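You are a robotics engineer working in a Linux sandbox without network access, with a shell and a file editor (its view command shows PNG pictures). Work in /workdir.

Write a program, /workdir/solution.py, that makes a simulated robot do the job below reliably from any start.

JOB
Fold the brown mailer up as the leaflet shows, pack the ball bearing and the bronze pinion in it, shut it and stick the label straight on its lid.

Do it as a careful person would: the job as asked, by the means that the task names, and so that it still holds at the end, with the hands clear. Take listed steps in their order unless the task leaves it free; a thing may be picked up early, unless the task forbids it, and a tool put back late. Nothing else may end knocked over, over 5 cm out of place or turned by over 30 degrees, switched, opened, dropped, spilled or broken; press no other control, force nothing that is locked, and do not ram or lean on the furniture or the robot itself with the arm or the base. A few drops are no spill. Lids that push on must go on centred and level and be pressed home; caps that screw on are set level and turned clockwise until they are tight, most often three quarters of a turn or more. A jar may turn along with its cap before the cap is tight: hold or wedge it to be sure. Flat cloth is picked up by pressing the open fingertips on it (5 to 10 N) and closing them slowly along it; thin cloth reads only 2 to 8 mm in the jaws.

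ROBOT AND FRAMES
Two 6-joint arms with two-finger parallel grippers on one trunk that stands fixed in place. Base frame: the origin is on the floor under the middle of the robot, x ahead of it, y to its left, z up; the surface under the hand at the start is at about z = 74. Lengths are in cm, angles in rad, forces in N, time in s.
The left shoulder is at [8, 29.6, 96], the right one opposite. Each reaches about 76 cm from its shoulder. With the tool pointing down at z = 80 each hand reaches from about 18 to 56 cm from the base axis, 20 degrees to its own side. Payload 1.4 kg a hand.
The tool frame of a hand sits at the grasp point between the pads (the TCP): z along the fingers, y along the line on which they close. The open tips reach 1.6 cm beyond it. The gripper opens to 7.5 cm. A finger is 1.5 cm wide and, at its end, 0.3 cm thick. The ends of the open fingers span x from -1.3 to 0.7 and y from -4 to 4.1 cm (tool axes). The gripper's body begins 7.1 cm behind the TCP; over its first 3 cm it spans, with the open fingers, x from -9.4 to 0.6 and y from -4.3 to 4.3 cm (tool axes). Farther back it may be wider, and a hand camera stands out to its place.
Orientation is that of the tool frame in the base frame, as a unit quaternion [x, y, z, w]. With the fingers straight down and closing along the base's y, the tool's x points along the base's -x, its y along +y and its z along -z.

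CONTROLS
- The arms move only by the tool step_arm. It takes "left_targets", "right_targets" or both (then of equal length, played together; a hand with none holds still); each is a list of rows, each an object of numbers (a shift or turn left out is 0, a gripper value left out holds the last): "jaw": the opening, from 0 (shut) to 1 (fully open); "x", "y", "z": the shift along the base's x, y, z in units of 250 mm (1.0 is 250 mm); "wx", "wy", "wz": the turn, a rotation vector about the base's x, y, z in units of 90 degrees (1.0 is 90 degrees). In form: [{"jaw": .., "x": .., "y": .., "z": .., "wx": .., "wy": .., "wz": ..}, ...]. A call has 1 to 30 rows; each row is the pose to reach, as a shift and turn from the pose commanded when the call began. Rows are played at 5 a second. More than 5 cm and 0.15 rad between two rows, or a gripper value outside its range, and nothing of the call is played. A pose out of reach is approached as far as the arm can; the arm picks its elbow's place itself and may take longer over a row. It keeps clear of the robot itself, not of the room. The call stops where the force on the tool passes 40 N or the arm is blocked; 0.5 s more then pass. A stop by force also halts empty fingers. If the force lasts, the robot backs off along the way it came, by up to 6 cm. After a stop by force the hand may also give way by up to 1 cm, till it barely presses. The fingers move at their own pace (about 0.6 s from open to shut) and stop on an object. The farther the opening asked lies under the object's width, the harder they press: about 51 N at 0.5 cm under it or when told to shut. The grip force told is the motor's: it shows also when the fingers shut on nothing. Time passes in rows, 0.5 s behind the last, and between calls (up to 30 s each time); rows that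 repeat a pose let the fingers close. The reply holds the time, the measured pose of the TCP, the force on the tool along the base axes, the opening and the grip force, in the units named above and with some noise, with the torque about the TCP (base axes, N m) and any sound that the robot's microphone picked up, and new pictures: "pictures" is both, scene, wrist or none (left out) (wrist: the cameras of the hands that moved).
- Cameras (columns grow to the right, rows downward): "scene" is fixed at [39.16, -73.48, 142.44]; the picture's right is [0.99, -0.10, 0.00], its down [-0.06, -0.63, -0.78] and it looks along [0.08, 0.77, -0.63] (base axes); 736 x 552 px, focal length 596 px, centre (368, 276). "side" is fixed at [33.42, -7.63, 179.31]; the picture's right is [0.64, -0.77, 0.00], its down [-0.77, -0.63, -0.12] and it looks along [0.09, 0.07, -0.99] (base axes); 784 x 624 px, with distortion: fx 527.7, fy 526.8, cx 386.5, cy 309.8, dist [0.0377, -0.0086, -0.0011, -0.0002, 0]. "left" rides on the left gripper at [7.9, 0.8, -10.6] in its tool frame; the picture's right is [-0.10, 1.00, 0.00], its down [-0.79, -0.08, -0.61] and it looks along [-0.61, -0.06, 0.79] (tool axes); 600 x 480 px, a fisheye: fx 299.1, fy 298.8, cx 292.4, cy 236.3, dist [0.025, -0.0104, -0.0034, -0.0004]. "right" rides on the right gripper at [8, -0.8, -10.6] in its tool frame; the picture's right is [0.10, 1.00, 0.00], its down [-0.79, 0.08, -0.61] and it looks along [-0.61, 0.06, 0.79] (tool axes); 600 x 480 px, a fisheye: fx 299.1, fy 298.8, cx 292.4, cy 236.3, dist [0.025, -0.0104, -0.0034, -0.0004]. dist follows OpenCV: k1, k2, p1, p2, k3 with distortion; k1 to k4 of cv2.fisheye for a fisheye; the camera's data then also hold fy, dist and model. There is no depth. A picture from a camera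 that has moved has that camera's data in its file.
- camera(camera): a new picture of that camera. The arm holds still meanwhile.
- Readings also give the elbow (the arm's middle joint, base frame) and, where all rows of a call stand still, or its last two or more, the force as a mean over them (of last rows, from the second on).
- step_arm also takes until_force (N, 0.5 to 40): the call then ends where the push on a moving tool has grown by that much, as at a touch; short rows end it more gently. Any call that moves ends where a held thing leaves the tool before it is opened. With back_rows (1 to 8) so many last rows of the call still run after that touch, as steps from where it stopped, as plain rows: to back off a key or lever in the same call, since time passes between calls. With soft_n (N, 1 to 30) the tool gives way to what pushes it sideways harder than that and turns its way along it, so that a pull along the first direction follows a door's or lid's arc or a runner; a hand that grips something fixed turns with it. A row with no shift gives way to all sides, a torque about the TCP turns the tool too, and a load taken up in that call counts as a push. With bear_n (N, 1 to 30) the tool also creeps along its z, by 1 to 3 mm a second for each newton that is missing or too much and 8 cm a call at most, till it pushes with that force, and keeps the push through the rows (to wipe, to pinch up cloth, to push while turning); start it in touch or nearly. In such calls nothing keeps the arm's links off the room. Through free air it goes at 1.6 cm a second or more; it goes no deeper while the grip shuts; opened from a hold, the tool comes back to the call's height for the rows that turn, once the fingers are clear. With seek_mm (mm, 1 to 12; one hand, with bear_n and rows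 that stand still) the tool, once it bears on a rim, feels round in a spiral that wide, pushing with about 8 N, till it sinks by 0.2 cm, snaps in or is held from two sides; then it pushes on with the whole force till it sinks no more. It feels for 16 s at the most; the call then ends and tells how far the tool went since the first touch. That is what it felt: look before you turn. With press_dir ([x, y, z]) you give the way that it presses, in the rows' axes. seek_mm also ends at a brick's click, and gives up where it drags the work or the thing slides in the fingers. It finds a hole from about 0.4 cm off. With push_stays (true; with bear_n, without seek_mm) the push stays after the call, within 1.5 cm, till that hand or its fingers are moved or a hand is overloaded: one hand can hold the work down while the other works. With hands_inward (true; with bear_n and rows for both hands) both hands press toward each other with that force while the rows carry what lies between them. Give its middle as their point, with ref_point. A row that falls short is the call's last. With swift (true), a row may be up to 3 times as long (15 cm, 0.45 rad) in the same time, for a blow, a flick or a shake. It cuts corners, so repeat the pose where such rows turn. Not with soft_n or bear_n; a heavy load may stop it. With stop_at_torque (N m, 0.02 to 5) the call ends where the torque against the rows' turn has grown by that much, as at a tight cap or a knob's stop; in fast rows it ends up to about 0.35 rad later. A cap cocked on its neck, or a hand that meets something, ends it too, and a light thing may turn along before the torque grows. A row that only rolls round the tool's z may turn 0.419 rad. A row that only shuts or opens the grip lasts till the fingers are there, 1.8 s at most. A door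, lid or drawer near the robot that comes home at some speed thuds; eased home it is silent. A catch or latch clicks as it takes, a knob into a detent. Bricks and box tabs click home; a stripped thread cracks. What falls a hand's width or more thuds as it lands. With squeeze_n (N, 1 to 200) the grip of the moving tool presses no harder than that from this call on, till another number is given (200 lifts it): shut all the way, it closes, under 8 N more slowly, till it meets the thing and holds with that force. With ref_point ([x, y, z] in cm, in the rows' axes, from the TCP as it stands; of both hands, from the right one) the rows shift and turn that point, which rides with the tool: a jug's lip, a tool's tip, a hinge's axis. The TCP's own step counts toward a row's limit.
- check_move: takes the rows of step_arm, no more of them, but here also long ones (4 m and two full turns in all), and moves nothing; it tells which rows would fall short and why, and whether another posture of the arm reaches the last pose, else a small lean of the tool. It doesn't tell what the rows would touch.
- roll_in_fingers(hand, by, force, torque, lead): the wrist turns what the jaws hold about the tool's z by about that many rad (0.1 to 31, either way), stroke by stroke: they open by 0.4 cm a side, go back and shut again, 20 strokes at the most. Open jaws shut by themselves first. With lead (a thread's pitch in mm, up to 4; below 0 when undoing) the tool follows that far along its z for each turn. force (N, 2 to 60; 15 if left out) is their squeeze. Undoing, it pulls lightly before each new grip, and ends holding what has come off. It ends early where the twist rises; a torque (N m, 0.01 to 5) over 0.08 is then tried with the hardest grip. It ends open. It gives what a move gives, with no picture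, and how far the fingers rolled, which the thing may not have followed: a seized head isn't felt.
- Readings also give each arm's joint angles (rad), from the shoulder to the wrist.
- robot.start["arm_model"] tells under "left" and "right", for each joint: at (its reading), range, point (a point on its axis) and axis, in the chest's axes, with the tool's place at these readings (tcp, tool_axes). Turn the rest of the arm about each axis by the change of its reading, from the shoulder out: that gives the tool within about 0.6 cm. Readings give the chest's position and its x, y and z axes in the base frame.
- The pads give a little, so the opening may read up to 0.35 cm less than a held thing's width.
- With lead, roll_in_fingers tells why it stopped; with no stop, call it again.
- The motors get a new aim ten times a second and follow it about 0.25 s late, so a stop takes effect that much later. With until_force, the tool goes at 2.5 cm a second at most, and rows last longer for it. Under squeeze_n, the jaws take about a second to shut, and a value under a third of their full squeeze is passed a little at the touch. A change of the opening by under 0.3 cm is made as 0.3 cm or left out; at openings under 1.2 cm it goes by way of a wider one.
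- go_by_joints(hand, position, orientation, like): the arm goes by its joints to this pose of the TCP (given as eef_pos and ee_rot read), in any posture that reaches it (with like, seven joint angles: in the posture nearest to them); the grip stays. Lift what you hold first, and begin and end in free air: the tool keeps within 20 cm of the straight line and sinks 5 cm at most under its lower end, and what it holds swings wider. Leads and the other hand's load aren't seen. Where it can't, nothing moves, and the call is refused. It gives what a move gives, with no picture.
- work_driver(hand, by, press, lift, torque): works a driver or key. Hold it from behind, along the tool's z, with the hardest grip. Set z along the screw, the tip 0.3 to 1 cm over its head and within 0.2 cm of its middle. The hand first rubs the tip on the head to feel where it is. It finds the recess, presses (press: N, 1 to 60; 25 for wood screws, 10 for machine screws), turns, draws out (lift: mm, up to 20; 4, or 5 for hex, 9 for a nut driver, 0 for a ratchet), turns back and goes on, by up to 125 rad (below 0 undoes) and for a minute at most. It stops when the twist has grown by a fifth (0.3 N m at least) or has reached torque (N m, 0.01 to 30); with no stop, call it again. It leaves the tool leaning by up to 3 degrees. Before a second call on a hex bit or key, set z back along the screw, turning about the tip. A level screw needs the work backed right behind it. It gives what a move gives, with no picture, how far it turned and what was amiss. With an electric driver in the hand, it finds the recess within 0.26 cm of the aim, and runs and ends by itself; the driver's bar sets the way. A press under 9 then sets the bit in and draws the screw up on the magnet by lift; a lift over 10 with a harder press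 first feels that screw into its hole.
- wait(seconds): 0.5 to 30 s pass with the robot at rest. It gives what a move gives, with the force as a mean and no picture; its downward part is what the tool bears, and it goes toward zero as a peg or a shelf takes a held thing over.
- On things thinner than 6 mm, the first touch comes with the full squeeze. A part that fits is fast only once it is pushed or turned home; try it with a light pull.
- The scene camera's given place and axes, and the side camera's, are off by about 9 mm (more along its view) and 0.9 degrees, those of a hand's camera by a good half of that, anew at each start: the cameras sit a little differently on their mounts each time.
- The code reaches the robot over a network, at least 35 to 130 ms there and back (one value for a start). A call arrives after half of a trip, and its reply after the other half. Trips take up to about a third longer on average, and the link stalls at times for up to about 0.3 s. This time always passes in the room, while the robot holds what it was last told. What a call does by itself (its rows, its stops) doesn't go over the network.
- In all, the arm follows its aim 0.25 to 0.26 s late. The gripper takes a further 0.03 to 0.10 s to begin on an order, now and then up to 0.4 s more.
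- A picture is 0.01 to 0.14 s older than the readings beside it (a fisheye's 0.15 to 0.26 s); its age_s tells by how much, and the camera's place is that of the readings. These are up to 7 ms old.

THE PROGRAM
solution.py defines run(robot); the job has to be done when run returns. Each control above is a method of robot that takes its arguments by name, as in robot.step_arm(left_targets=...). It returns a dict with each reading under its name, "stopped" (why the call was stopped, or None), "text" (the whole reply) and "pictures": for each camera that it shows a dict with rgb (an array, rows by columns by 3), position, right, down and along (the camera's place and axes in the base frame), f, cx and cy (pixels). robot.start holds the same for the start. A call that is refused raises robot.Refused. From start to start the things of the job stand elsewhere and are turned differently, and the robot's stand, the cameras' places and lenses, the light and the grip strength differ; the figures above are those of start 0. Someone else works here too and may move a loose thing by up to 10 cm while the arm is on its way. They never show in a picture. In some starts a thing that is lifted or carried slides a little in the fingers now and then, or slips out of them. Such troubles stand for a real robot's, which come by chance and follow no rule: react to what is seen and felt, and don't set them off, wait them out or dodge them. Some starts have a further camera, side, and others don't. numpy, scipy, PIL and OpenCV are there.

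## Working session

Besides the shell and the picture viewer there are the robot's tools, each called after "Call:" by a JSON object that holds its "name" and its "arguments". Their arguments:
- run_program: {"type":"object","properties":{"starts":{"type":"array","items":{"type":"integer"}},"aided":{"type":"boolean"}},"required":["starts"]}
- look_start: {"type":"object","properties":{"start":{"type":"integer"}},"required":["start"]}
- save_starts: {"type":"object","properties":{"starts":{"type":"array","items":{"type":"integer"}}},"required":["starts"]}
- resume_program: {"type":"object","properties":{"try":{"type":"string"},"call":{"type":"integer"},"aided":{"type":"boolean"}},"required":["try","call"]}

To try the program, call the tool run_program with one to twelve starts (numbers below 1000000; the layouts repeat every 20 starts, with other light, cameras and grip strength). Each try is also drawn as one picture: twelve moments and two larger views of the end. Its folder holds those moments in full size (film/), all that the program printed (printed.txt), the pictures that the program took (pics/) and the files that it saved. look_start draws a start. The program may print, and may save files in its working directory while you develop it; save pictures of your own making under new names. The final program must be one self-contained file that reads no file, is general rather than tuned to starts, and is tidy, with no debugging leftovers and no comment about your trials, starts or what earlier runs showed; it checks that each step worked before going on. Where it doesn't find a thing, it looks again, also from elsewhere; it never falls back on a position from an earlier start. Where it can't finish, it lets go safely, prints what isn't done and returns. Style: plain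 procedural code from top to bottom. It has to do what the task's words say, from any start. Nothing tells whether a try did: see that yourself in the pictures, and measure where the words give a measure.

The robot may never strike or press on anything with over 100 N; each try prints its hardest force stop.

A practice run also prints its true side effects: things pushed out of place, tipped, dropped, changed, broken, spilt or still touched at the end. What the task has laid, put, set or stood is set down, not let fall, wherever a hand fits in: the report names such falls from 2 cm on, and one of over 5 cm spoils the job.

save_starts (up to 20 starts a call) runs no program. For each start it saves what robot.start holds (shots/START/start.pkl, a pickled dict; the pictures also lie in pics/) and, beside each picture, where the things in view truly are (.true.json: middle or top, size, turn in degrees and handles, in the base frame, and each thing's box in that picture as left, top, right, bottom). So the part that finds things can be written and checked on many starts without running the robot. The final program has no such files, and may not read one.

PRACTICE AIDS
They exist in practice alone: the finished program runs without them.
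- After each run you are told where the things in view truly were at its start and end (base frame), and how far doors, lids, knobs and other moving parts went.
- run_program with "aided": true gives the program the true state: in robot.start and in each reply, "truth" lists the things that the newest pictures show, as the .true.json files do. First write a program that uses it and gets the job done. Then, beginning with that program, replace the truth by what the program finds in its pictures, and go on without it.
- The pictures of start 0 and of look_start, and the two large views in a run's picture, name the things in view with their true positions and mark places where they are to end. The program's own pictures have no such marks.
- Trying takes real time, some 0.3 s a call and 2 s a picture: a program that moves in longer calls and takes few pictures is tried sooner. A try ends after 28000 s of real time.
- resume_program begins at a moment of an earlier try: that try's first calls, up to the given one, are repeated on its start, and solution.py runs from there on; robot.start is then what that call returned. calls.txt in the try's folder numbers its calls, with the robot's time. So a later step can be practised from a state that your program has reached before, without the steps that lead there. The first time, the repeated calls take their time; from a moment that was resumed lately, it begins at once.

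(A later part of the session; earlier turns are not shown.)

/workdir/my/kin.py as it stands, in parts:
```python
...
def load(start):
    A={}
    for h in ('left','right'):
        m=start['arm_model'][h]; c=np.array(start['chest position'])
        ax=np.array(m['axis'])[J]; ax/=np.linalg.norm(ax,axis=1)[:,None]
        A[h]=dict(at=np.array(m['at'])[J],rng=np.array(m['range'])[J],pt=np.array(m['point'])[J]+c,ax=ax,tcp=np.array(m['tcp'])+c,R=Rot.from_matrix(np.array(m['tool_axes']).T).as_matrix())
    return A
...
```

```bash
cd /workdir; cat > my/lib1.py <<'EOF'
import numpy as np, cv2, json, time, pickle
from scipy.spatial.transform import Rotation as Rot
np.set_printoptions(precision=2, suppress=True, linewidth=200)
DOWN = np.diag([-1.0, 1.0, -1.0])
S = {}
def rot(a, t):
    K = np.array([[0,-a[2],a[1]],[a[2],0,-a[0]],[-a[1],a[0],0]])
    return np.eye(3)+np.sin(t)*K+(1-np.cos(t))*K@K
def rz(d): return rot((0,0,1),np.radians(d))
def ry(d): return rot((0,1,0),np.radians(d))
def rx(d): return rot((1,0,0),np.radians(d))
def ori(az, tilt, roll=0): return rz(az)@ry(-tilt)@DOWN@rz(roll)
def pose(h, r=None):
    r = r or S['last']
    return np.array(r[h+'_eef_pos'], float), Rot.from_quat(r[h+'_ee_rot']).as_matrix()
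def init(robot):
    S['robot'] = robot; S['last'] = robot.start; S['n']=0
    S['cmd'] = {h: pose(h) for h in ('left', 'right')}
    S['tip'] = {h: np.array([0.1,0,1.6]) for h in ('left','right')}
    S['ang'] = {}; S['log']=[]
    see(robot.start, True)
SHORT={'front wall':'F','back wall':'B','left front ear':'lfe','right front ear':'rfe','left back ear':'lbe','right back ear':'rbe','left outer wall':'lo','left wall top':'lt','left inner wall':'li','right outer wall':'ro','right wall top':'rt','right inner wall':'ri','lid':'LID','left lid wing':'lw','right lid wing':'rw','tuck flap':'tuck'}
def see(r, setbox=False):
    T = {t['name']: t for t in r.get('truth', [])}
    S['T']=T
    if not T: return
    s=''
    if 'brown mailer' in T:
        m=T['brown mailer']; S['true']=(np.array(m['centre'][:2]+[74.0]), m['yaw']+90)
        if setbox: S['box']=S['true']
        s=f"box {m['centre']} yaw {m['yaw']+90} tilt {m['tilt']} "
    for n,t in T.items():
        if 'now' in t and n[13:] in SHORT:
            S['ang'][SHORT[n[13:]]]=t['now']
            if abs(t['now'])>0.5: s+=f"{SHORT[n[13:]]}={t['now']:.0f} "
    print('     TRUE',s)
def B(u,v,z): return S['box'][0]+rz(S['box'][1])@np.array([u,v,z],float)
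def BO(az,tilt,roll=0): return rz(S['box'][1])@ori(az,tilt,roll)
def tipbox(h):
    p,R=pose(h); return rz(-S['box'][1])@(p+R@S['tip'][h]-S['box'][0])
def cmdtip(h):
    p,R=S['cmd'][h]; return p+R@S['tip'][h]
def go(left=None, right=None, step=3.0, turn=0.12, hold=0, quiet=False, **kw):
    """each hand: list of (tip point, R or None, jaw or None) way points, or one of them"""
    tg = {h: ([t] if isinstance(t,tuple) else t) for h, t in (('left', left), ('right', right)) if t is not None}
    K=max(len(t) for t in tg.values()); seq={h:[] for h in tg}
    cur={h:(cmdtip(h),S['cmd'][h][1]) for h in tg}
    for k in range(K):
        n=1; nxt={}
        for h,t in tg.items():
            w=tuple(t[min(k,len(t)-1)])+(None,None); p=np.array(w[0],float); R=cur[h][1] if w[1] is None else w[1]
            nxt[h]=(p,R,w[2])
            n=max(n,int(np.ceil(np.linalg.norm(p-cur[h][0])/step-1e-6)),int(np.ceil(Rot.from_matrix(R@cur[h][1].T).magnitude()/turn)))
        for h in tg:
            (p0,R0),(p,R,j)=cur[h],nxt[h]; w=Rot.from_matrix(R@R0.T).as_rotvec()
            for i in range(1,n+1):
                Ri=Rot.from_rotvec(w*i/n).as_matrix()@R0
                seq[h].append((p0+(p-p0)*i/n-Ri@S['tip'][h],Ri,j))
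            cur[h]=(p,R)
    for h in tg: seq[h]+=[seq[h][-1]]*hold
    N=len(next(iter(seq.values()))); pics=kw.pop('pictures',None)
    for a in range(0,N,30):
        arg={}
        for h in tg:
            p0,R0=S['cmd'][h]; rows=[]
            for p,R,j in seq[h][a:a+30]:
                row=dict(zip(('x','y','z','wx','wy','wz'),map(float,np.r_[(p-p0)/25,Rot.from_matrix(R@R0.T).as_rotvec()/(np.pi/2)])))
                if j is not None: row['jaw']=float(j)
                rows.append(row)
            arg[h+'_targets']=rows
        if pics and a+30>=N: arg['pictures']=pics
        r=S['robot'].step_arm(**arg,**kw); S['last']=r; S['n']+=1
        odd=[f'{k}: {v}' for k,v in r.items() if isinstance(v,str) and k not in('text',)]
        short=r['stopped'] or any('reach' in k or 'short' in str(v) for k,v in r.items() if k!='text' and isinstance(v,str))
        for h in tg: S['cmd'][h]=pose(h) if short else seq[h][min(a+30,N)-1][:2]
        if short: break
    for h in tg:
        p,R=pose(h); want=rz(-S['box'][1])@(cur[h][0]-S['box'][0])
        if not quiet or short: print(S['n'],h[0],'want',want,'got',tipbox(h),'dR',np.degrees(Rot.from_matrix(R@cur[h][1].T).as_rotvec()).round(1),'F',r[h+'_force'],'w',r[h+'_width'],*odd)
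    if r['pictures']: see(r); keep(r)
    return r
def keep(r):
    S['log'].append({k:v for k,v in r.items() if k!='text'})
def snap(*cams):
    for c in cams:
        r=S['robot'].camera(camera=c); S['n']+=1; see(r); keep({**S['last'],**r})
    return r
def dump():
    pickle.dump(dict(start=S['robot'].start,log=S['log']),open('log.pkl','wb'))
EOF
cat my/lib1.py > solution.py; cat >> solution.py <<'EOF'
def run(robot):
    init(robot)
    S['tip']['left']=np.array([0.1,-3.9,1.6])
    RL=BO(-90,45,-90); print(RL)
    if (RL@S['tip']['left'])[2]>(RL@np.array([0.1,3.9,1.6]))[2]: S['tip']['left'][1]*=-1
    go(right=(B(0,0,8),BO(40,25),0), left=(B(0,24,12),RL,1),pictures='both',hold=2)
    go(right=(B(0,0,2),),left=(B(0,24,2),),hold=2,pictures='both')
    for z in (1,0,-1,-2,-3): go(right=(B(0,0,z),),hold=2)
    for z in (1,0.5,0,-0.5,-1): go(left=(B(0,24,z),),hold=2)
    go(left=(B(0,24,-0.5),),hold=1,pictures='both')
    for v in (23,22,21,20): go(left=(B(0,v,-0.5),),hold=1,step=.5,pictures='wrist')
    for z in (0.5,1.5,2.5,4): go(left=(B(0,20,z),),hold=1,step=.5,pictures='wrist')
    go(left=(B(0,17,4),),hold=1,step=.5,pictures='both')
    dump()
EOF
```

```text
(no output)
```

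Call:
{"name": "run_program", "arguments": {"starts": [2], "aided": true}}

```text
start 2: the program ran to its end; ended at 30 s after 22 calls; force stops 0; side effects: rp box is still touched; picture: runs/005_start2/film.png
truly, at the start (base frame, cm): brown mailer middle [43.0, -0.7, 74.1], turned -83.0 degrees; ball bearing middle [45.4, 35.4, 76.0], turned -93.0 degrees; brown mailer inside top [43.4, -0.7, 74.3], turned -83.0 degrees; bronze pinion middle [55.4, 35.0, 76.0], turned -93.0 degrees; label middle [47.3, -33.3, 81.5], turned -70.0 degrees; brown mailer right front ear middle [35.6, -13.3, 74.1], turned to -0.0 degrees (shut 90.0, open 0.0); brown mailer front wall middle [34.1, -1.8, 74.1], turned to 0.0 degrees (shut 90.0, open 0.0); brown mailer right outer wall middle [44.4, -13.0, 74.1], turned to -0.0 degrees (shut 90.0, open 0.0); brown mailer right wall top middle [44.8, -16.4, 74.1], turned to 0.0 degrees (shut 90.0, open 0.0); brown mailer right inner wall middle [45.2, -19.7, 74.1], turned to 0.0 degrees (shut 90.0, open 0.0); brown mailer left front ear middle [32.9, 9.8, 74.1], turned to -0.0 degrees (shut 90.0, open 0.0); brown mailer right back ear middle [53.1, -11.2, 74.1], turned to 0.0 degrees (shut 90.0, open 0.0); brown mailer back wall middle [51.9, 0.3, 74.1], turned to -0.0 degrees (shut 90.0, open 0.0); brown mailer left outer wall middle [41.5, 11.6, 74.1], turned to -0.0 degrees (shut 90.0, open 0.0); label feeder middle [51.5, -31.7, 77.7], turned -70.0 degrees; brown mailer left wall top middle [41.1, 15.0, 74.1], turned to 0.0 degrees (shut 90.0, open 0.0)
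truly, at the end (base frame, cm): brown mailer middle [43.3, -0.6, 74.1], turned -83.0 degrees; ball bearing middle [45.4, 35.4, 76.0], turned -93.0 degrees; brown mailer inside top [43.7, -0.5, 74.3], turned -83.0 degrees; bronze pinion middle [55.4, 35.0, 76.0], turned -93.0 degrees; label middle [47.3, -33.3, 81.5], turned -70.0 degrees; brown mailer left wall top middle [41.4, 15.1, 74.2], turned to -0.0 degrees (shut 90.0, open 0.0); brown mailer left outer wall middle [41.8, 11.8, 74.2], turned to 0.0 degrees (shut 90.0, open 0.0); brown mailer left inner wall middle [41.1, 18.4, 74.2], turned to -0.0 degrees (shut 90.0, open 0.0); brown mailer back wall middle [52.2, 0.5, 74.2], turned to 0.0 degrees (shut 90.0, open 0.0); brown mailer front wall middle [34.4, -1.6, 74.2], turned to 0.0 degrees (shut 90.0, open 0.0); brown mailer left front ear middle [33.2, 9.9, 74.2], turned to 0.0 degrees (shut 90.0, open 0.0); brown mailer right outer wall middle [44.8, -12.9, 74.2], turned to 0.0 degrees (shut 90.0, open 0.0); brown mailer left back ear middle [50.7, 12.0, 74.2], turned to 0.0 degrees (shut 90.0, open 0.0); brown mailer right back ear middle [53.4, -11.1, 74.2], turned to 0.0 degrees (shut 90.0, open 0.0); brown mailer right front ear middle [35.9, -13.1, 74.2], turned to 0.0 degrees (shut 90.0, open 0.0); brown mailer right wall top middle [45.2, -16.2, 74.2], turned to -0.0 degrees (shut 90.0, open 0.0)
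truly, parts that move: brown mailer right front ear turns from 90 (shut) to 0 (open) degrees: -0 at the start, -0 to -0 on the way, 0 at the end; brown mailer front wall turns from 90 (shut) to 0 (open) degrees: 0 at the start, 0 to 0 on the way, 0 at the end; brown mailer right outer wall turns from 90 (shut) to 0 (open) degrees: -0 at the start, -0 to -0 on the way, 0 at the end; brown mailer right wall top turns from 90 (shut) to 0 (open) degrees: 0 at the start, 0 to 0 on the way, -0 at the end; brown mailer right inner wall turns from 90 (shut) to 0 (open) degrees: 0 at the start, 0 to 0 on the way, 0 at the end; brown mailer left front ear turns from 90 (shut) to 0 (open) degrees: -0 at the start, -0 to -0 on the way, 0 at the end; brown mailer right back ear turns from 90 (shut) to 0 (open) degrees: 0 at the start, 0 to 0 on the way, 0 at the end; brown mailer back wall turns from 90 (shut) to 0 (open) degrees: -0 at the start, -0 to -0 on the way, 0 at the end
] F [0.3, 0.1, 0.0] w 7.5
2 r want [0. 0. 2.] got [0.44 0.07 2.74] dR [ 0.4 -0.6 -0.5] F [0.9, 0.5, 0.8] w 0.0
     TRUE box [43.0, -0.7, 74.1] yaw 7.0 tilt 0 
3 r want [0. 0. 1.] got [0.32 0.03 1.61] dR [ 0.3 -0.4 -0.5] F [1.0, 0.8, 1.9] w 0.0
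4 r want [0. 0. 0.] got [0.4  0.09 0.82] dR [ 0.3 -0.6 -0.4] F [-1.0, 0.2, 2.2] w 0.0
5 r want [ 0.  0. -1.] got [0.5  0.17 0.76] dR [ 0.5 -0.8 -0.4] F [-1.4, -1.0, 4.8] w 0.0
6 r want [ 0.  0. -2.] got [0.63 0.23 0.68] dR [ 0.7 -1.  -0.5] F [-3.8, -3.6, 10.5] w 0.0
7 r want [ 0.  0. -3.] got [0.74 0.29 0.62] dR [ 0.9 -1.3 -0.5] F [-6.2, -5.1, 15.9] w 0.0
8 l want [-0. 24.  1.] got [ 0.36 24.25  1.39] dR [ 0.7 -0.9 -0.4] F [0.6, -0.5, -0.6] w 7.5
9 l want [-0.  24.   0.5] got [ 0.39 24.26  0.86] dR [ 0.7 -0.9 -0.4] F [0.4, 1.3, 0.1] w 7.5
10 l want [-0. 24.  0.] got [ 0.42 24.25  0.39] dR [ 0.7 -0.9 -0.4] F [0.1, -0.9, 0.3] w 7.5
11 l want [-0.  24.  -0.5] got [ 0.38 24.27  0.28] dR [ 0.7 -0.9 -0.3] F [-0.6, 1.8, 5.0] w 7.5
12 l want [-0. 24. -1.] got [ 0.38 24.26  0.24] dR [ 0.4 -0.8 -0.1] F [-1.0, 1.8, 5.5] w 7.5
13 l want [-0.  24.  -0.5] got [ 0.39 24.27  0.28] dR [ 0.4 -0.8 -0.1] F [0.0, 2.8, 4.7] w 7.5
     TRUE box [43.2, -0.5, 74.1] yaw 7.0 tilt 0 
14 l want [ 0.  23.  -0.5] got [ 0.49 24.03  0.28] dR [ 0.4 -0.1  1. ] F [0.0, 5.8, 5.2] w 7.5
     TRUE box [43.2, -0.5, 74.1] yaw 7.0 tilt 0 
15 l want [ 0.  22.  -0.5] got [ 0.6  23.58  0.29] dR [1.3 0.2 1.8] F [0.6, 7.3, 7.4] w 7.5
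     TRUE box [43.2, -0.5, 74.1] yaw 7.0 tilt 0 
16 l want [-0.  21.  -0.5] got [ 0.87 22.71  0.29] dR [ 2.3 -0.1  1.9] F [0.9, 6.3, 6.9] w 7.5
     TRUE box [43.2, -0.5, 74.1] yaw 7.0 tilt 0 
17 l want [ 0.  20.  -0.5] got [ 1.05 21.89  0.28] dR [ 2.6 -0.6  2. ] F [0.4, 7.6, 6.4] w 7.5
     TRUE box [43.3, -0.6, 74.1] yaw 7.0 tilt 0 
18 l want [ 0.  20.   0.5] got [ 1.06 21.87  0.36] dR [ 2.7 -0.6  1.9] F [1.0, 7.9, 2.6] w 7.5
     TRUE box [43.3, -0.6, 74.1] yaw 7.0 tilt 0 
19 l want [ 0.  20.   1.5] got [ 0.43 21.89  0.43] dR [3.6 0.4 1.5] F [2.3, 5.3, -1.2] w 7.5
     TRUE box [43.3, -0.6, 74.1] yaw 7.0 tilt 0 
20 l want [ 0.  20.   2.5] got [ 0.07 20.45  1.83] dR [ 1.1 -0.  -0. ] F [2.6, 0.7, -0.5] w 7.5
     TRUE box [43.3, -0.6, 74.1] yaw 7.0 tilt 0 
21 l want [ 0. 20.  4.] got [-0.35 20.42  3.22] dR [1.  0.7 0. ] F [-0.3, 0.0, -1.4] w 7.5
     TRUE box [43.3, -0.6, 74.1] yaw 7.0 tilt 0 
22 l want [ 0. 17.  4.] got [-0.55 17.39  3.48] dR [0.4 1.3 0. ] F [-0.5, 0.4, -0.4] w 7.5
     TRUE box [43.3, -0.6, 74.1] yaw 7.0 tilt 0
```

```bash
cd /workdir; ls runs/005_start2; my/mont.py last left 3:11 4 1.5 200,180,450,400; cp my/a.png my/b.png; my/mont.py last scene -1: 1 1
```

```text
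calls.txt
film
film.png
log.pkl
pics
printed.txt
solution.py
/workdir/runs/005_start2 13
(660, 1500, 3)
/workdir/runs/005_start2 5
(552, 736, 3)
```

View /workdir/my/b.png

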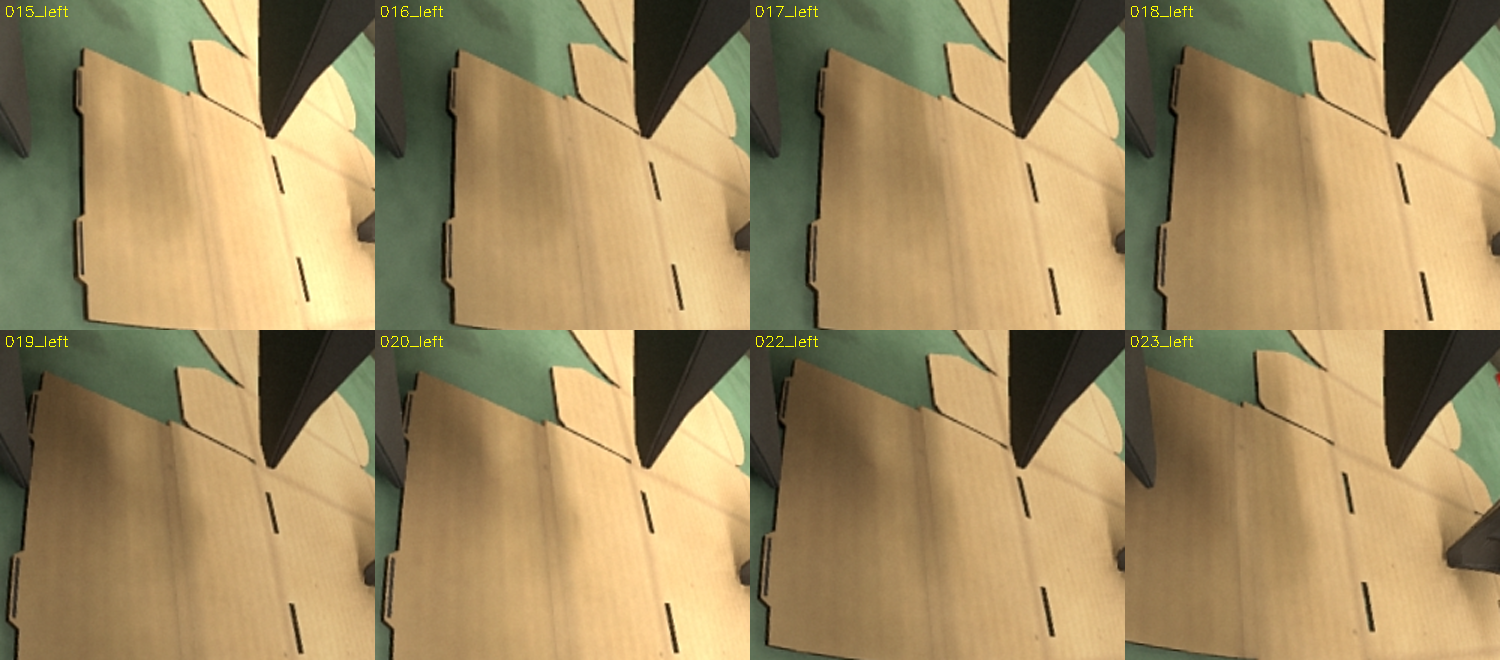

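View /workdir/my/a.png

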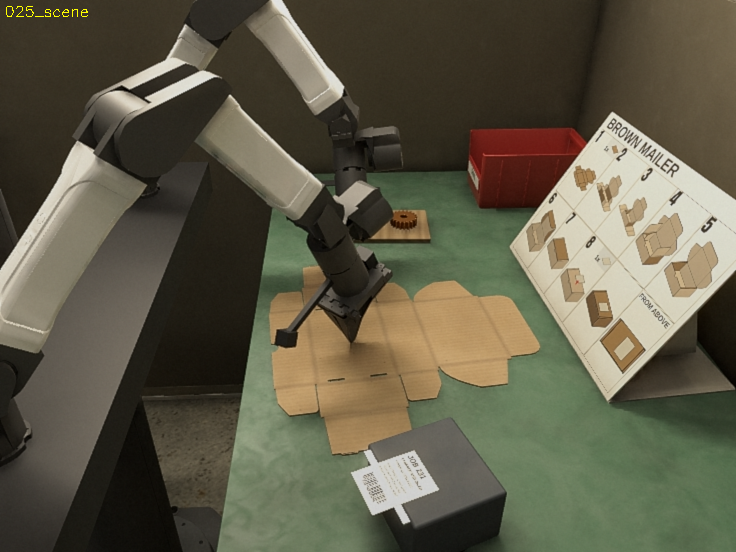

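```bash
cd /workdir; cat my/lib1.py > solution.py; cat >> solution.py <<'EOF'
def run(robot):
    init(robot)
    S['tip']['left']=np.array([0.1,-3.9,1.6])
    RL=BO(-90,45,-90)
    if (RL@S['tip']['left'])[2]>(RL@np.array([0.1,3.9,1.6]))[2]: S['tip']['left'][1]*=-1
    go(right=(B(0,0,8),BO(40,25),0), left=(B(0,24,12),RL,1),quiet=True)
    go(right=(B(0,0,2),),left=(B(0,23,2),),hold=2,quiet=True)
    go(right=(B(0,0,-2.5),),left=(B(0,23,-0.4),),step=1,hold=2)
    for v in (20,19,18): go(left=(B(0,v,-0.4),),hold=1,step=.5,pictures='wrist')
    for z in (0.5,1.5,2.5,3.5): go(left=(B(0,18,z),),hold=1,step=.5,pictures='wrist')
    go(left=(B(0,15,4),),hold=1,step=.5,pictures='both')
    dump()
EOF
```

```text
(no output)
```

Call:
{"name": "run_program", "arguments": {"starts": [2], "aided": true}}

```text
start 2: the program ran to its end; ended at 18 s after 11 calls; force stops 0; side effects: rp box is still touched; picture: runs/006_start2/film.png
truly, at the start (base frame, cm): brown mailer middle [43.0, -0.7, 74.1], turned -83.0 degrees; ball bearing middle [45.4, 35.4, 76.0], turned -93.0 degrees; brown mailer inside top [43.4, -0.7, 74.3], turned -83.0 degrees; bronze pinion middle [55.4, 35.0, 76.0], turned -93.0 degrees; label middle [47.3, -33.3, 81.5], turned -70.0 degrees; brown mailer right front ear middle [35.6, -13.3, 74.1], turned to -0.0 degrees (shut 90.0, open 0.0); brown mailer front wall middle [34.1, -1.8, 74.1], turned to 0.0 degrees (shut 90.0, open 0.0); brown mailer right outer wall middle [44.4, -13.0, 74.1], turned to -0.0 degrees (shut 90.0, open 0.0); brown mailer right wall top middle [44.8, -16.4, 74.1], turned to 0.0 degrees (shut 90.0, open 0.0); brown mailer right inner wall middle [45.2, -19.7, 74.1], turned to 0.0 degrees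 (shut 90.0, open 0.0); brown mailer left front ear middle [32.9, 9.8, 74.1], turned to -0.0 degrees (shut 90.0, open 0.0); brown mailer right back ear middle [53.1, -11.2, 74.1], turned to 0.0 degrees (shut 90.0, open 0.0); brown mailer back wall middle [51.9, 0.3, 74.1], turned to -0.0 degrees (shut 90.0, open 0.0); brown mailer left outer wall middle [41.5, 11.6, 74.1], turned to -0.0 degrees (shut 90.0, open 0.0); label feeder middle [51.5, -31.7, 77.7], turned -70.0 degrees; brown mailer left wall top middle [41.1, 15.0, 74.1], turned to 0.0 degrees (shut 90.0, open 0.0)
truly, at the end (base frame, cm): brown mailer middle [44.4, -2.7, 74.1], turned -81.0 degrees; ball bearing middle [45.4, 35.4, 76.0], turned -93.0 degrees; brown mailer inside top [44.8, -2.6, 74.3], turned -81.0 degrees; bronze pinion middle [55.4, 35.0, 76.0], turned -93.0 degrees; label middle [47.3, -33.3, 81.5], turned -70.0 degrees; brown mailer left wall top middle [42.0, 12.9, 74.2], turned to 0.3 degrees (shut 90.0, open 0.0); brown mailer left inner wall middle [41.4, 16.2, 74.3], turned to 0.2 degrees (shut 90.0, open 0.0); brown mailer left outer wall middle [42.5, 9.6, 74.2], turned to 0.7 degrees (shut 90.0, open 0.0); brown mailer back wall middle [53.2, -1.3, 74.1], turned to 0.0 degrees (shut 90.0, open 0.0); brown mailer front wall middle [35.5, -4.0, 74.2], turned to 0.0 degrees (shut 90.0, open 0.0); brown mailer left front ear middle [33.9, 7.5, 74.2], turned to 0.0 degrees (shut 90.0, open 0.0); brown mailer left back ear middle [51.3, 10.2, 74.2], turned to 0.0 degrees (shut 90.0, open 0.0); brown mailer right outer wall middle [46.3, -14.9, 74.2], turned to 0.0 degrees (shut 90.0, open 0.0); brown mailer right back ear middle [54.9, -12.8, 74.2], turned to 0.0 degrees (shut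 90.0, open 0.0); brown mailer right front ear middle [37.4, -15.5, 74.2], turned to 0.0 degrees (shut 90.0, open 0.0); brown mailer right wall top middle [46.8, -18.3, 74.2], turned to -0.0 degrees (shut 90.0, open 0.0)
truly, parts that move: brown mailer right front ear turns from 90 (shut) to 0 (open) degrees: -0 at the start, -0 to -0 on the way, 0 at the end; brown mailer front wall turns from 90 (shut) to 0 (open) degrees: 0 at the start, 0 to 0 on the way, 0 at the end; brown mailer right outer wall turns from 90 (shut) to 0 (open) degrees: -0 at the start, -0 to -0 on the way, 0 at the end; brown mailer right wall top turns from 90 (shut) to 0 (open) degrees: 0 at the start, 0 to 0 on the way, -0 at the end; brown mailer right inner wall turns from 90 (shut) to 0 (open) degrees: 0 at the start, 0 to 0 on the way, 0 at the end; brown mailer left front ear turns from 90 (shut) to 0 (open) degrees: -0 at the start, -0 to -0 on the way, 0 at the end; brown mailer right back ear turns from 90 (shut) to 0 (open) degrees: 0 at the start, 0 to 0 on the way, 0 at the end; brown mailer back wall turns from 90 (shut) to 0 (open) degrees: -0 at the start, -0 to -0 on the way, 0 at the end
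     TRUE box [43.0, -0.7, 74.1] yaw 7.0 tilt 0 
3 l want [ 0.  23.  -0.4] got [ 0.44 23.26  0.3 ] dR [ 0.6 -0.9 -0.3] F [0.3, 1.8, 3.9] w 7.5
3 r want [ 0.   0.  -2.5] got [0.78 0.28 0.66] dR [ 1.  -1.4 -0.6] F [-3.6, -2.8, 12.2] w 0.0
4 l want [ 0.  20.  -0.4] got [ 0.87 21.66  0.31] dR [ 2.  -0.5  1.7] F [1.0, 7.3, 6.7] w 7.5
     TRUE box [43.5, -0.8, 74.1] yaw 7.0 tilt 0 
5 l want [-0.  19.  -0.4] got [ 1.   20.74  0.32] dR [ 2.2 -0.7  1.9] F [0.8, 7.6, 7.3] w 7.5
     TRUE box [43.9, -1.6, 74.1] yaw 8.0 tilt 0 
6 l want [ 0.  18.  -0.4] got [ 1.01 19.82  0.33] dR [ 2.2 -0.6  2. ] F [0.1, 6.9, 5.4] w 7.5
     TRUE box [44.3, -2.5, 74.1] yaw 9.0 tilt 0 
7 l want [ 0.  18.   0.5] got [ 1.   19.64  0.41] dR [ 2.2 -0.5  1.9] F [1.0, 6.5, 3.5] w 7.5
     TRUE box [44.4, -2.7, 74.1] yaw 9.0 tilt 0 
8 l want [ 0.  18.   1.5] got [ 0.48 19.63  0.48] dR [3.  0.4 1.5] F [2.3, 4.5, -0.4] w 7.5
     TRUE box [44.4, -2.7, 74.1] yaw 9.0 tilt 0 
9 l want [ 0.  18.   2.5] got [ 0.16 18.25  1.93] dR [ 1.  -0.2 -0.1] F [2.0, 1.1, -1.9] w 7.5
     TRUE box [44.4, -2.7, 74.1] yaw 9.0 tilt 0 lo=1 
10 l want [ 0.  18.   3.5] got [ 0.02 18.23  2.91] dR [ 0.9 -0.1 -0.1] F [1.4, 1.1, -0.1] w 7.5
     TRUE box [44.4, -2.7, 74.1] yaw 9.0 tilt 0 lo=1 
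11 l want [ 0. 15.  4.] got [-0.7  15.32  3.37] dR [ 0.2  1.4 -0.1] F [0.0, 0.8, -1.4] w 7.5
     TRUE box [44.4, -2.7, 74.1] yaw 9.0 tilt 0 lo=1
```

```bash
cd /workdir; my/mont.py last left 1:9 4 1.2 170,160,450,400
```

```text
/workdir/runs/006_start2 9
(576, 1344, 3)
```

View /workdir/my/a.png

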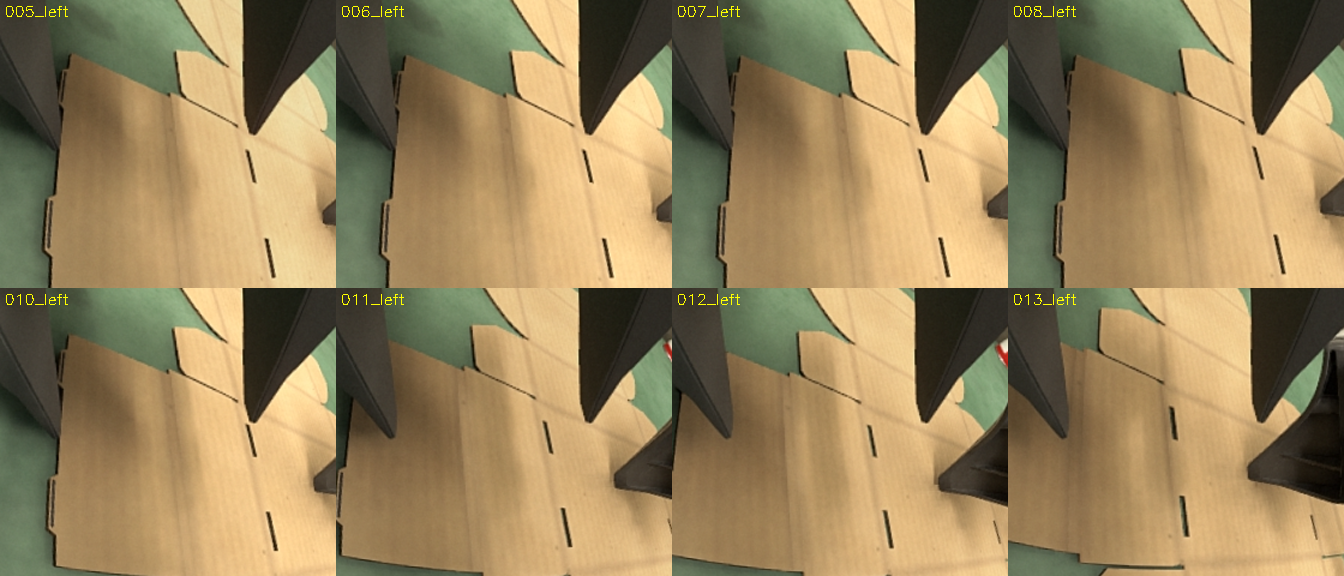

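```bash
cd /workdir; python3 -c "
import pickle,numpy as np
np.set_printoptions(precision=3,suppress=True)
L=pickle.load(open('runs/006_start2/log.pkl','rb'))['log']
for r in L: print(r['t'],r['right_eef_pos'],r['right_force'],r['right_ft_torque'],r['right_joint angles'],'|',r['left_force'],r['left_joint angles'])
"
```

```text
8.9 [43.49, -0.71, 76.13] [-3.0, -3.9, 11.9] [-0.12, 0.11, 0.01] [0.654, 0.778, 0.0, 1.681, 0.215, 1.51, -0.145] | [1.0, 7.3, 6.7] [-0.028, 0.724, 0.0, 1.885, 0.405, 0.827, 0.169]
10.1 [43.88, -0.72, 76.15] [-3.0, -3.3, 12.3] [-0.11, 0.1, 0.0] [0.653, 0.78, 0.0, 1.681, 0.202, 1.518, -0.148] | [0.8, 7.6, 7.3] [-0.003, 0.723, 0.0, 1.887, 0.377, 0.836, 0.206]
11.2 [44.22, -0.7, 76.17] [-2.9, -3.5, 13.1] [-0.12, 0.11, -0.02] [0.653, 0.782, 0.0, 1.679, 0.19, 1.525, -0.15] | [0.1, 6.9, 5.4] [0.021, 0.723, 0.0, 1.89, 0.351, 0.84, 0.241]
12.4 [44.26, -0.68, 76.16] [-2.0, -3.7, 10.9] [-0.1, 0.05, 0.01] [0.653, 0.784, 0.0, 1.679, 0.187, 1.525, -0.152] | [1.0, 6.5, 3.5] [0.026, 0.721, 0.0, 1.89, 0.351, 0.84, 0.243]
13.6 [44.26, -0.68, 76.16] [-2.4, -3.8, 11.0] [-0.09, 0.04, -0.03] [0.653, 0.784, 0.0, 1.679, 0.187, 1.525, -0.152] | [2.3, 4.5, -0.4] [0.035, 0.716, 0.0, 1.89, 0.375, 0.853, 0.243]
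14.8 [44.26, -0.67, 76.16] [-3.4, -3.1, 11.1] [-0.03, 0.06, -0.03] [0.653, 0.784, 0.0, 1.679, 0.187, 1.525, -0.152] | [2.0, 1.1, -1.9] [0.059, 0.684, 0.0, 1.89, 0.393, 0.819, 0.248]
16.0 [44.26, -0.67, 76.16] [-3.0, -2.5, 10.7] [-0.07, 0.01, -0.02] [0.653, 0.784, 0.0, 1.679, 0.187, 1.525, -0.152] | [1.4, 1.1, -0.1] [0.059, 0.656, 0.0, 1.89, 0.422, 0.815, 0.248]
18.2 [44.26, -0.67, 76.16] [-3.1, -2.4, 10.5] [-0.13, 0.04, -0.03] [0.653, 0.784, 0.0, 1.679, 0.187, 1.525, -0.152] | [0.0, 0.8, -1.4] [0.131, 0.651, 0.0, 1.89, 0.382, 0.815, 0.349]
```

```bash
cd /workdir; ls runs/006_start2/film; my/mont.py last film 3,5,7,11 4 2 270,260,450,420
```

```text
00_0s.png
01_0s.png
02_7s.png
03_7s.png
04_7s.png
05_12s.png
06_12s.png
07_18s.png
08_18s.png
09_18s.png
10_18s.png
11_18s.png
/workdir/runs/006_start2 12
(280, 1440, 3)
```

View /workdir/my/a.png

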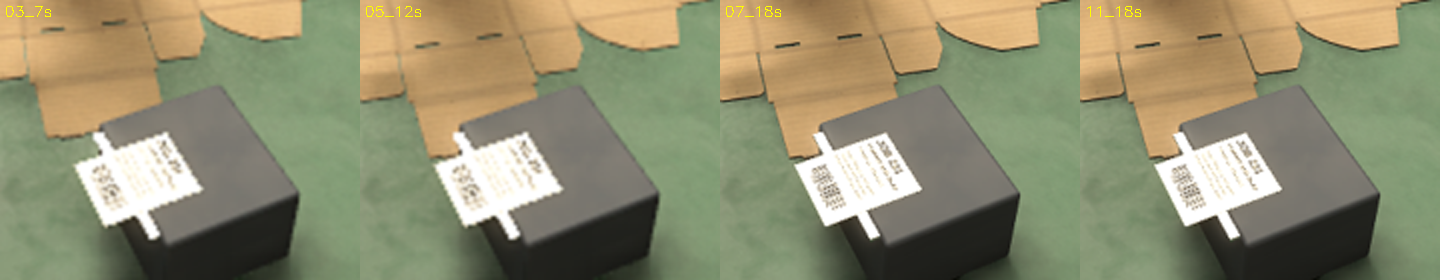

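```bash
cd /workdir; cat > my/tmpl.py <<'EOF'
import cv2,numpy as np,pickle,json,glob
from kin import *
def proj(c,P):
    d=P-c['position']; x=d@c['right']; y=d@c['down']; z=d@c['along']
    if c.get('model')=='fisheye':
        r=np.hypot(x,y); t=np.arctan2(r,z); k=c['dist']; s=t*(1+k[0]*t**2+k[1]*t**4+k[2]*t**6+k[3]*t**8)/np.maximum(r,1e-9); x=x*s;y=y*s
    else:
        x=x/z;y=y/z
        if 'dist' in c:
            k=c['dist']; r2=x*x+y*y; s=1+k[0]*r2+k[1]*r2*r2+k[4]*r2**3
            x,y=x*s+2*k[2]*x*y+k[3]*(r2+2*x*x),y*s+k[2]*(r2+2*y*y)+2*k[3]*x*y
    return np.stack([c['cx']+c['f']*x,c['cy']+c.get('fy',c['f'])*y],-1)
if __name__=='__main__':
    s=20; us=np.arange(-15,32,1/s); vs=np.arange(-25,25,1/s)
    V,U=np.meshgrid(vs,us); ims=[]
    for i in range(20):
        st=pickle.load(open(f'../shots/{i}/start.pkl','rb'))
        m=[t for f in glob.glob(f'../shots/{i}/pics/*.true.json') for t in json.load(open(f))['things'] if t['name']=='brown mailer'][0]
        P=np.stack([U,V,0*U],-1)@rz(m['yaw']+90).T+np.array(m['centre'][:2]+[74.2])
        for n in ('scene','side'):
            c=st['pictures'][n]
            if np.linalg.norm(c['position']-[45,0,74])>125: continue
            q=proj(c,P).astype('f4'); ims.append(cv2.remap(c['rgb'],q[...,0],q[...,1],cv2.INTER_CUBIC))
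    def feat(im):
        f=cv2.GaussianBlur(im.astype('f4'),(0,0),2)+8; return np.clip((f[...,0]-f[...,1])/(f[...,0]+f[...,1])*6,-.6,.6)
    F=[feat(i) for i in ims]; ref=np.median(F,0).astype('f4'); out=[];Hs=[]
    for im,f in zip(ims,F):
        g=im.astype('f4')+8; ok=((g.max(2)-g.min(2))/g.max(2)>.17)&(g.max(2)>60); ok=cv2.erode(cv2.morphologyEx(ok.astype('u1'),cv2.MORPH_CLOSE,np.ones((11,11))),np.ones((15,15)))
        H=np.eye(3,dtype='f4')
        try:
            for b in (31,9): cc,H=cv2.findTransformECC(ref,f,H,cv2.MOTION_HOMOGRAPHY,(3,25,1e-5),ok,b)
        except cv2.error: continue
        w=cv2.warpPerspective(im,H,im.shape[1::-1],flags=cv2.WARP_INVERSE_MAP|cv2.INTER_CUBIC).astype('f4'); k=cv2.warpPerspective(ok,H,im.shape[1::-1],flags=cv2.WARP_INVERSE_MAP)
        w*=np.array([200,160,110])/np.median(w[(np.abs(V)<8)&(U>6)&(U<22)],0); w[k==0]=np.nan
        if cc>.85: out.append(w)
    print(len(out)); M=np.nan_to_num(np.nanmedian(out,0)); np.save('tmpl.npy',M)
    M=(M+M[:,::-1])/2
    o=np.clip(M[::-1,:len(vs)//2+40][...,::-1],0,255).astype('u1'); o=cv2.resize(o,None,fx=1.6,fy=1.6); o=np.ascontiguousarray(o)
    for u in range(-14,32,1):
        for v in range(-24,2,1):
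            cv2.circle(o,(int((v+25)*32),int((32-u)*32)),2 if u%5==0 and v%5==0 else 1,(255,0,0),-1)
        cv2.putText(o,str(u),(0,int((32-u)*32)+4),0,.4,(255,255,255))
    for v in range(-24,2): cv2.putText(o,str(-v),(int((v+25)*32)-6,12),0,.4,(255,255,255))
    cv2.imwrite('a.png',o)
EOF
cd my; rm -f a.png; time python3 tmpl.py 2>&1 | tail -3
```

```text
30
real	1m16.993s
user	1m20.355s
sys	0m6.376s
```

View /workdir/my/a.png

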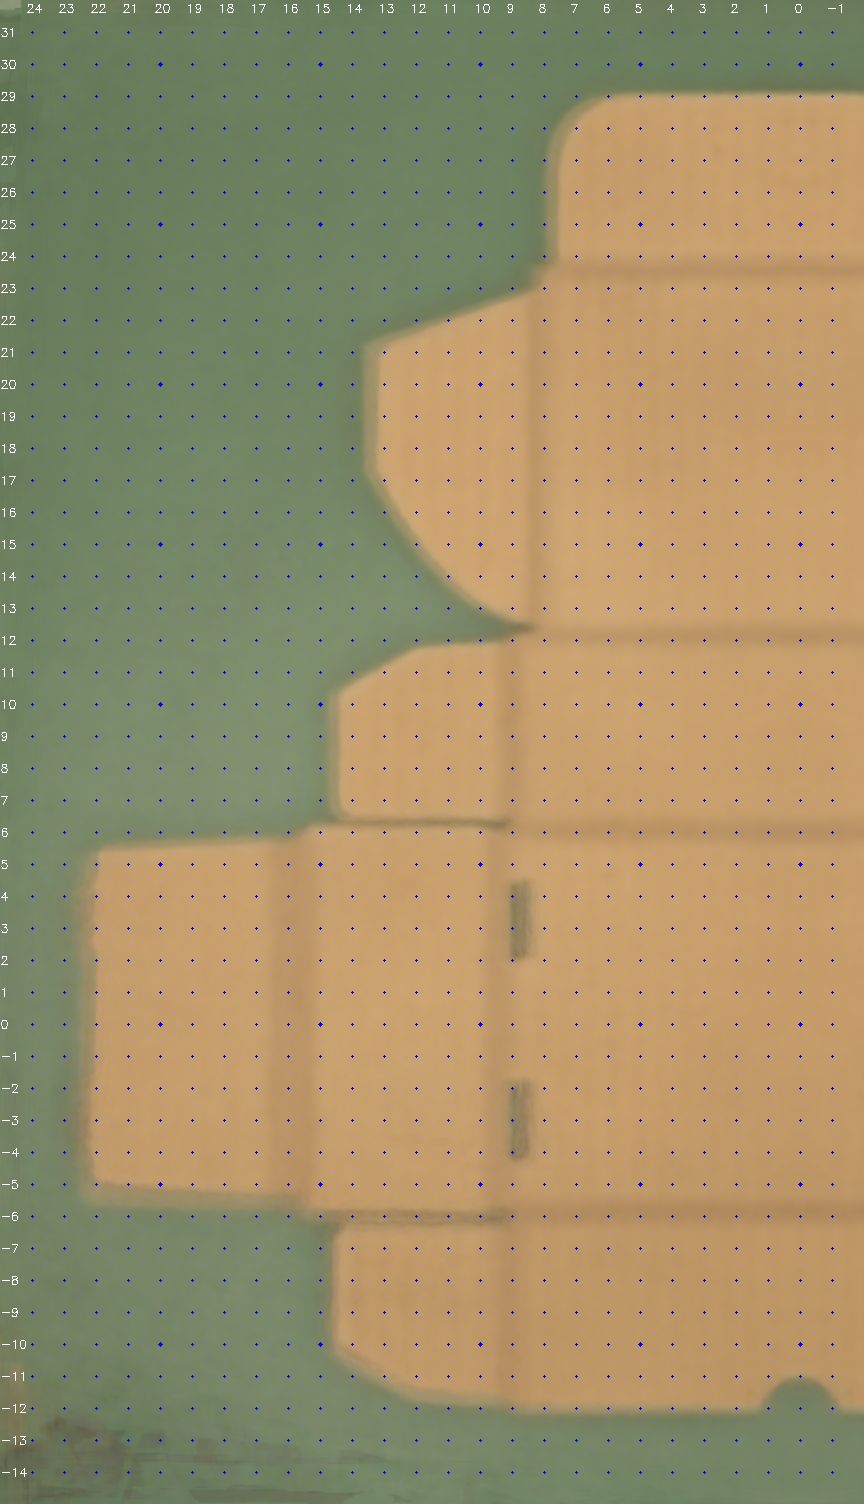

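```bash
cd /workdir
cat > my/vis.py <<'EOF'
import cv2,numpy as np,pickle
from kin import *
TABLE=74.0; CARD=0.28
def mirror(p): return [(u,-v) for u,v in p[::-1]]
def both(p): return p+mirror(p)
def make_panels():
    P={'base':(None,None,None,both([(-5.9,9.33),(5.9,9.33)])),
       'F':('base',(-5.9,0),(0,1),both([(-11.0,0.01),(-11.3,.8),(-12.0,1.15),(-12.0,9),(-5.9,9)])),
       'B':('base',(5.9,0),(0,-1),both([(5.9,9),(11.96,9)])),
       'LID':('B',(11.96,0),(0,-1),both([(11.96,8.23),(23.4,8.23)])),
       'tuck':('LID',(23.4,0),(0,-1),both([(23.4,7.7),(26.7,7.7),(27.8,7.4),(28.6,6.6),(28.9,5.5)]))}
    side={'fe':('F',9,[(-11.8,9),(-11.6,12),(-10.2,14.3),(-6.2,14.3),(-6.2,9)]),
          'be':('B',9,[(6.2,9),(6.2,14.3),(10.2,14.3),(11.6,12),(11.8,9)]),
          'o':('base',9.33,[(-6,9.33),(-6,15.44),(6,15.44),(6,9.33)]),
          't':('*o',15.44,[(-5.65,15.44),(-5.65,16.11),(5.65,16.11),(5.65,15.44)]),
          'i':('*t',16.11,[(-5.65,16.11),(-5.3,22.0),(5.3,22.0),(5.65,16.11)]),
          'w':('LID',8.23,[(12.3,8.23),(12.9,9.8),(14.3,11.4),(17.1,13.4),(21.1,13.4),(22.8,8.23)])}
    for s,k in (('l',1),('r',-1)):
        for n,(par,v,poly) in side.items():
            P[s+n]=(par.replace('*',s),(0,k*v),(k,0),poly if k>0 else mirror(poly))
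    return P
PANELS=make_panels(); NAMES=list(PANELS)
def frames(box,ang):
    """panel -> (R,t) taking flat coords (mid-plane z=0) to the world"""
    T={'base':(rz(box[2]),np.array([box[0],box[1],TABLE+CARD/2]))}
    for n,(par,pt,ax,_) in PANELS.items():
        if par:
            R,t=T[par]; H=rot((*ax,0),np.radians(ang.get(n,0))); p=np.array([*pt,0.])
            T[n]=(R@H,t+R@(p-H@p))
    return T
def camera(pic):
    c=dict(pic); c['R']=Rot.from_matrix(np.array([pic['right'],pic['down'],pic['along']]).T).as_matrix(); c['p']=np.array(pic['position'],float); return c
def project(c,P):
    d=(P-c['p'])@c['R']; x,y,z=d[...,0],d[...,1],d[...,2]
    if c.get('model')=='fisheye':
        r=np.maximum(np.hypot(x,y),1e-9); t=np.arctan2(r,z); k=c['dist']; s=t*(1+k[0]*t**2+k[1]*t**4+k[2]*t**6+k[3]*t**8)/r; s=np.where(t<1.25,s,1e3); x=x*s;y=y*s
    else:
        x=x/z;y=y/z
        if 'dist' in c:
            k=c['dist']; r2=x*x+y*y; s=1+k[0]*r2+k[1]*r2*r2+k[4]*r2**3
            x,y=x*s+2*k[2]*x*y+k[3]*(r2+2*x*x),y*s+k[2]*(r2+2*y*y)+2*k[3]*x*y
    return np.stack([c['cx']+c['f']*x,c['cy']+c.get('fy',c['f'])*y],-1)
def inside(poly,q):
    a=np.array(poly); b=np.roll(a,-1,0); x=q[...,0,None]; y=q[...,1,None]
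    return (((a[:,1]>y)!=(b[:,1]>y))&(x<a[:,0]+(y-a[:,1])*(b[:,0]-a[:,0])/(b[:,1]-a[:,1]+1e-12))).sum(-1)%2==1
def outline(step=0.5):
    pts=[];nrm=[];own=[];seg=[]
    for n,(_,_,_,poly) in PANELS.items():
        a=np.array(poly,float)
        for k,(p,q) in enumerate(zip(a,np.roll(a,-1,0))):
            L=np.linalg.norm(q-p); m=int(round(L/step))
            for i in range(m): pts.append(p+(q-p)*(i+.5)/m); nrm.append(np.array([-(q-p)[1],(q-p)[0]])/L); own.append(NAMES.index(n)); seg.append(k)
    return np.array(pts),np.array(nrm),np.array(own),np.array(seg)
PTS,NRM,OWN,SEG=outline()
FREE=~np.any([inside(p[3],PTS+NRM*d) for p in PANELS.values() for d in (.05,.5)],0)
def sample(im,q): 
    q=np.asarray(q,'f4'); return cv2.remap(im,q.reshape(len(q),-1,2),None,cv2.INTER_LINEAR).reshape(q.shape[:-1]+im.shape[2:])
def fit_flat(pic,box,verbose=False,reach=(30,20,12,8,5,3,3,2,2),c=None):
    c=c or camera(pic); im=cv2.GaussianBlur(pic['rgb'].astype('f4'),(0,0),.8)
    rg=(im[...,0]-im[...,1])/(im[...,0]+im[...,1]+20); gb=(im[...,1]-im[...,2])/(im[...,1]+im[...,2]+20)
    R,t=frames(box,{})['base']; k=np.where(FREE)[0]
    P=np.c_[PTS[k],np.full(len(k),CARD/2)]@R.T+t; N=np.c_[NRM[k],np.zeros(len(k))]@R.T; D=np.cross(N,[0,0,1])
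    for r in reach:
        q=project(c,P); d=project(c,P+.01*D)-q; n=np.c_[-d[:,1],d[:,0]]; n/=np.linalg.norm(n,axis=1)[:,None]+1e-12
        n*=np.sign(((project(c,P+.01*N)-q)*n).sum(1))[:,None]
        s=np.arange(-r-6,r+6.1,.5); Q=q[:,None]+s[:,None]*n[:,None]
        red=np.log(sample(im[...,0].copy(),Q)+15); h=sample(rg,Q); lum=sample(im[...,1].copy(),Q)
        g=(red[:,10:-14]-red[:,14:-10]); ok=(h[:,6:-18]>.02)&(np.minimum(h[:,24:],h[:,20:-4])<-.03)&(lum[:,6:-18]>70)
        sc=np.where(ok,g,0)*np.exp(-.5*(s[12:-12]/r)**2); j=sc.argmax(1); i=np.arange(len(j)); good=(sc[i,j]>.08)&(j>0)&(j<g.shape[1]-1)
        j=np.clip(j,1,g.shape[1]-2); den=g[i,j-1]-2*g[i,j]+g[i,j+1]; e=s[12:-12][j]+np.clip(.25*(g[i,j-1]-g[i,j+1])/np.minimum(den,-1e-6),-.5,.5)
        G=np.stack([((project(c,P+.01*a)-q)*n).sum(1)/.01 for a in np.eye(3)],1)
        Jm=-np.c_[G,np.cross(P-c['p'],G)]; x=np.zeros(6)
        for _ in range(6):
            res=e-Jm@x; w=good/(1+(res/max(r/5,.5))**2)
            x=np.linalg.solve((Jm.T*w)@Jm+np.diag([3,3,3,300,300,300.])*r/5,(Jm.T*w)@e)
        c['p']=c['p']+x[:3]; c['R']=Rot.from_rotvec(x[3:]).as_matrix()@c['R']
    res=e-Jm@x; good&=np.abs(res)<4
    return c,dict(n=good.sum(),rms=np.median(np.abs(res[good])) if good.any() else 9,k=k[good],cm=(res/((G*N).sum(1)))[good],q=(q+e[:,None]*n)[good],w=((G*N).sum(1))[good])
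def draw(pic,c,box,ang={},col=(255,0,0),sc=1):
    o=cv2.resize(pic['rgb'][...,::-1].copy(),None,fx=sc,fy=sc,interpolation=cv2.INTER_CUBIC); T=frames(box,ang)
    for i,n in enumerate(NAMES):
        for q in project(c,np.c_[PTS[OWN==i],np.full((OWN==i).sum(),CARD/2)]@T[n][0].T+T[n][1]):
            if abs(q).max()<2000: cv2.circle(o,tuple(np.round(((q+.5)*sc-.5)*16).astype(int)),12,col,-1,cv2.LINE_AA,4)
    return o
EOF
cat my/lib1.py > solution.py; cat >> solution.py <<'EOF'
def run(robot):
    init(robot)
    go(left=(B(-8,30,22),ori(-20,10)),right=(B(-8,-30,22),ori(20,10)),quiet=True)
    for h,k in (('right',1),('left',-1)):
        for u,v,z,az,t,r in [(0,-8,18,20,15,0),(3,0,10,40,25,0),(0,0,4,40,25,0),(0,0,4,40,25,45),(0,0,4,40,35,90),(0,0,4,40,35,45),(0,0,4,40,25,0),(0,0,4,40,25,-45),(0,0,4,40,35,-90),
                             (0,-8,5,70,45,-90),(0,-14,5,90,45,-90),(-6,-10,5,90,30,-90),(-6,-10,5,40,10,0),(-8,-3,5,0,10,0),(4,-3,8,0,25,0),(12,-8,8,20,30,0),(18,0,10,30,30,0),(5,6,10,50,30,0),(0,-8,18,20,15,0)]:
            go(**{h:(B(u,v*k,z),BO(az*k,t,r*k))},hold=2,pictures='wrist',quiet=True)
        go(**{h:(B(-8,-30*k,22),ori(20*k,10))},quiet=True)
    dump()
EOF
sed -i 's/^    print(.     TRUE.,s)/    if S.get("say",1): print("     TRUE",s)/' my/lib1.py; sed -i 's/^    print(.     TRUE.,s)/    pass/' solution.py
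```

```text
(no output)
```

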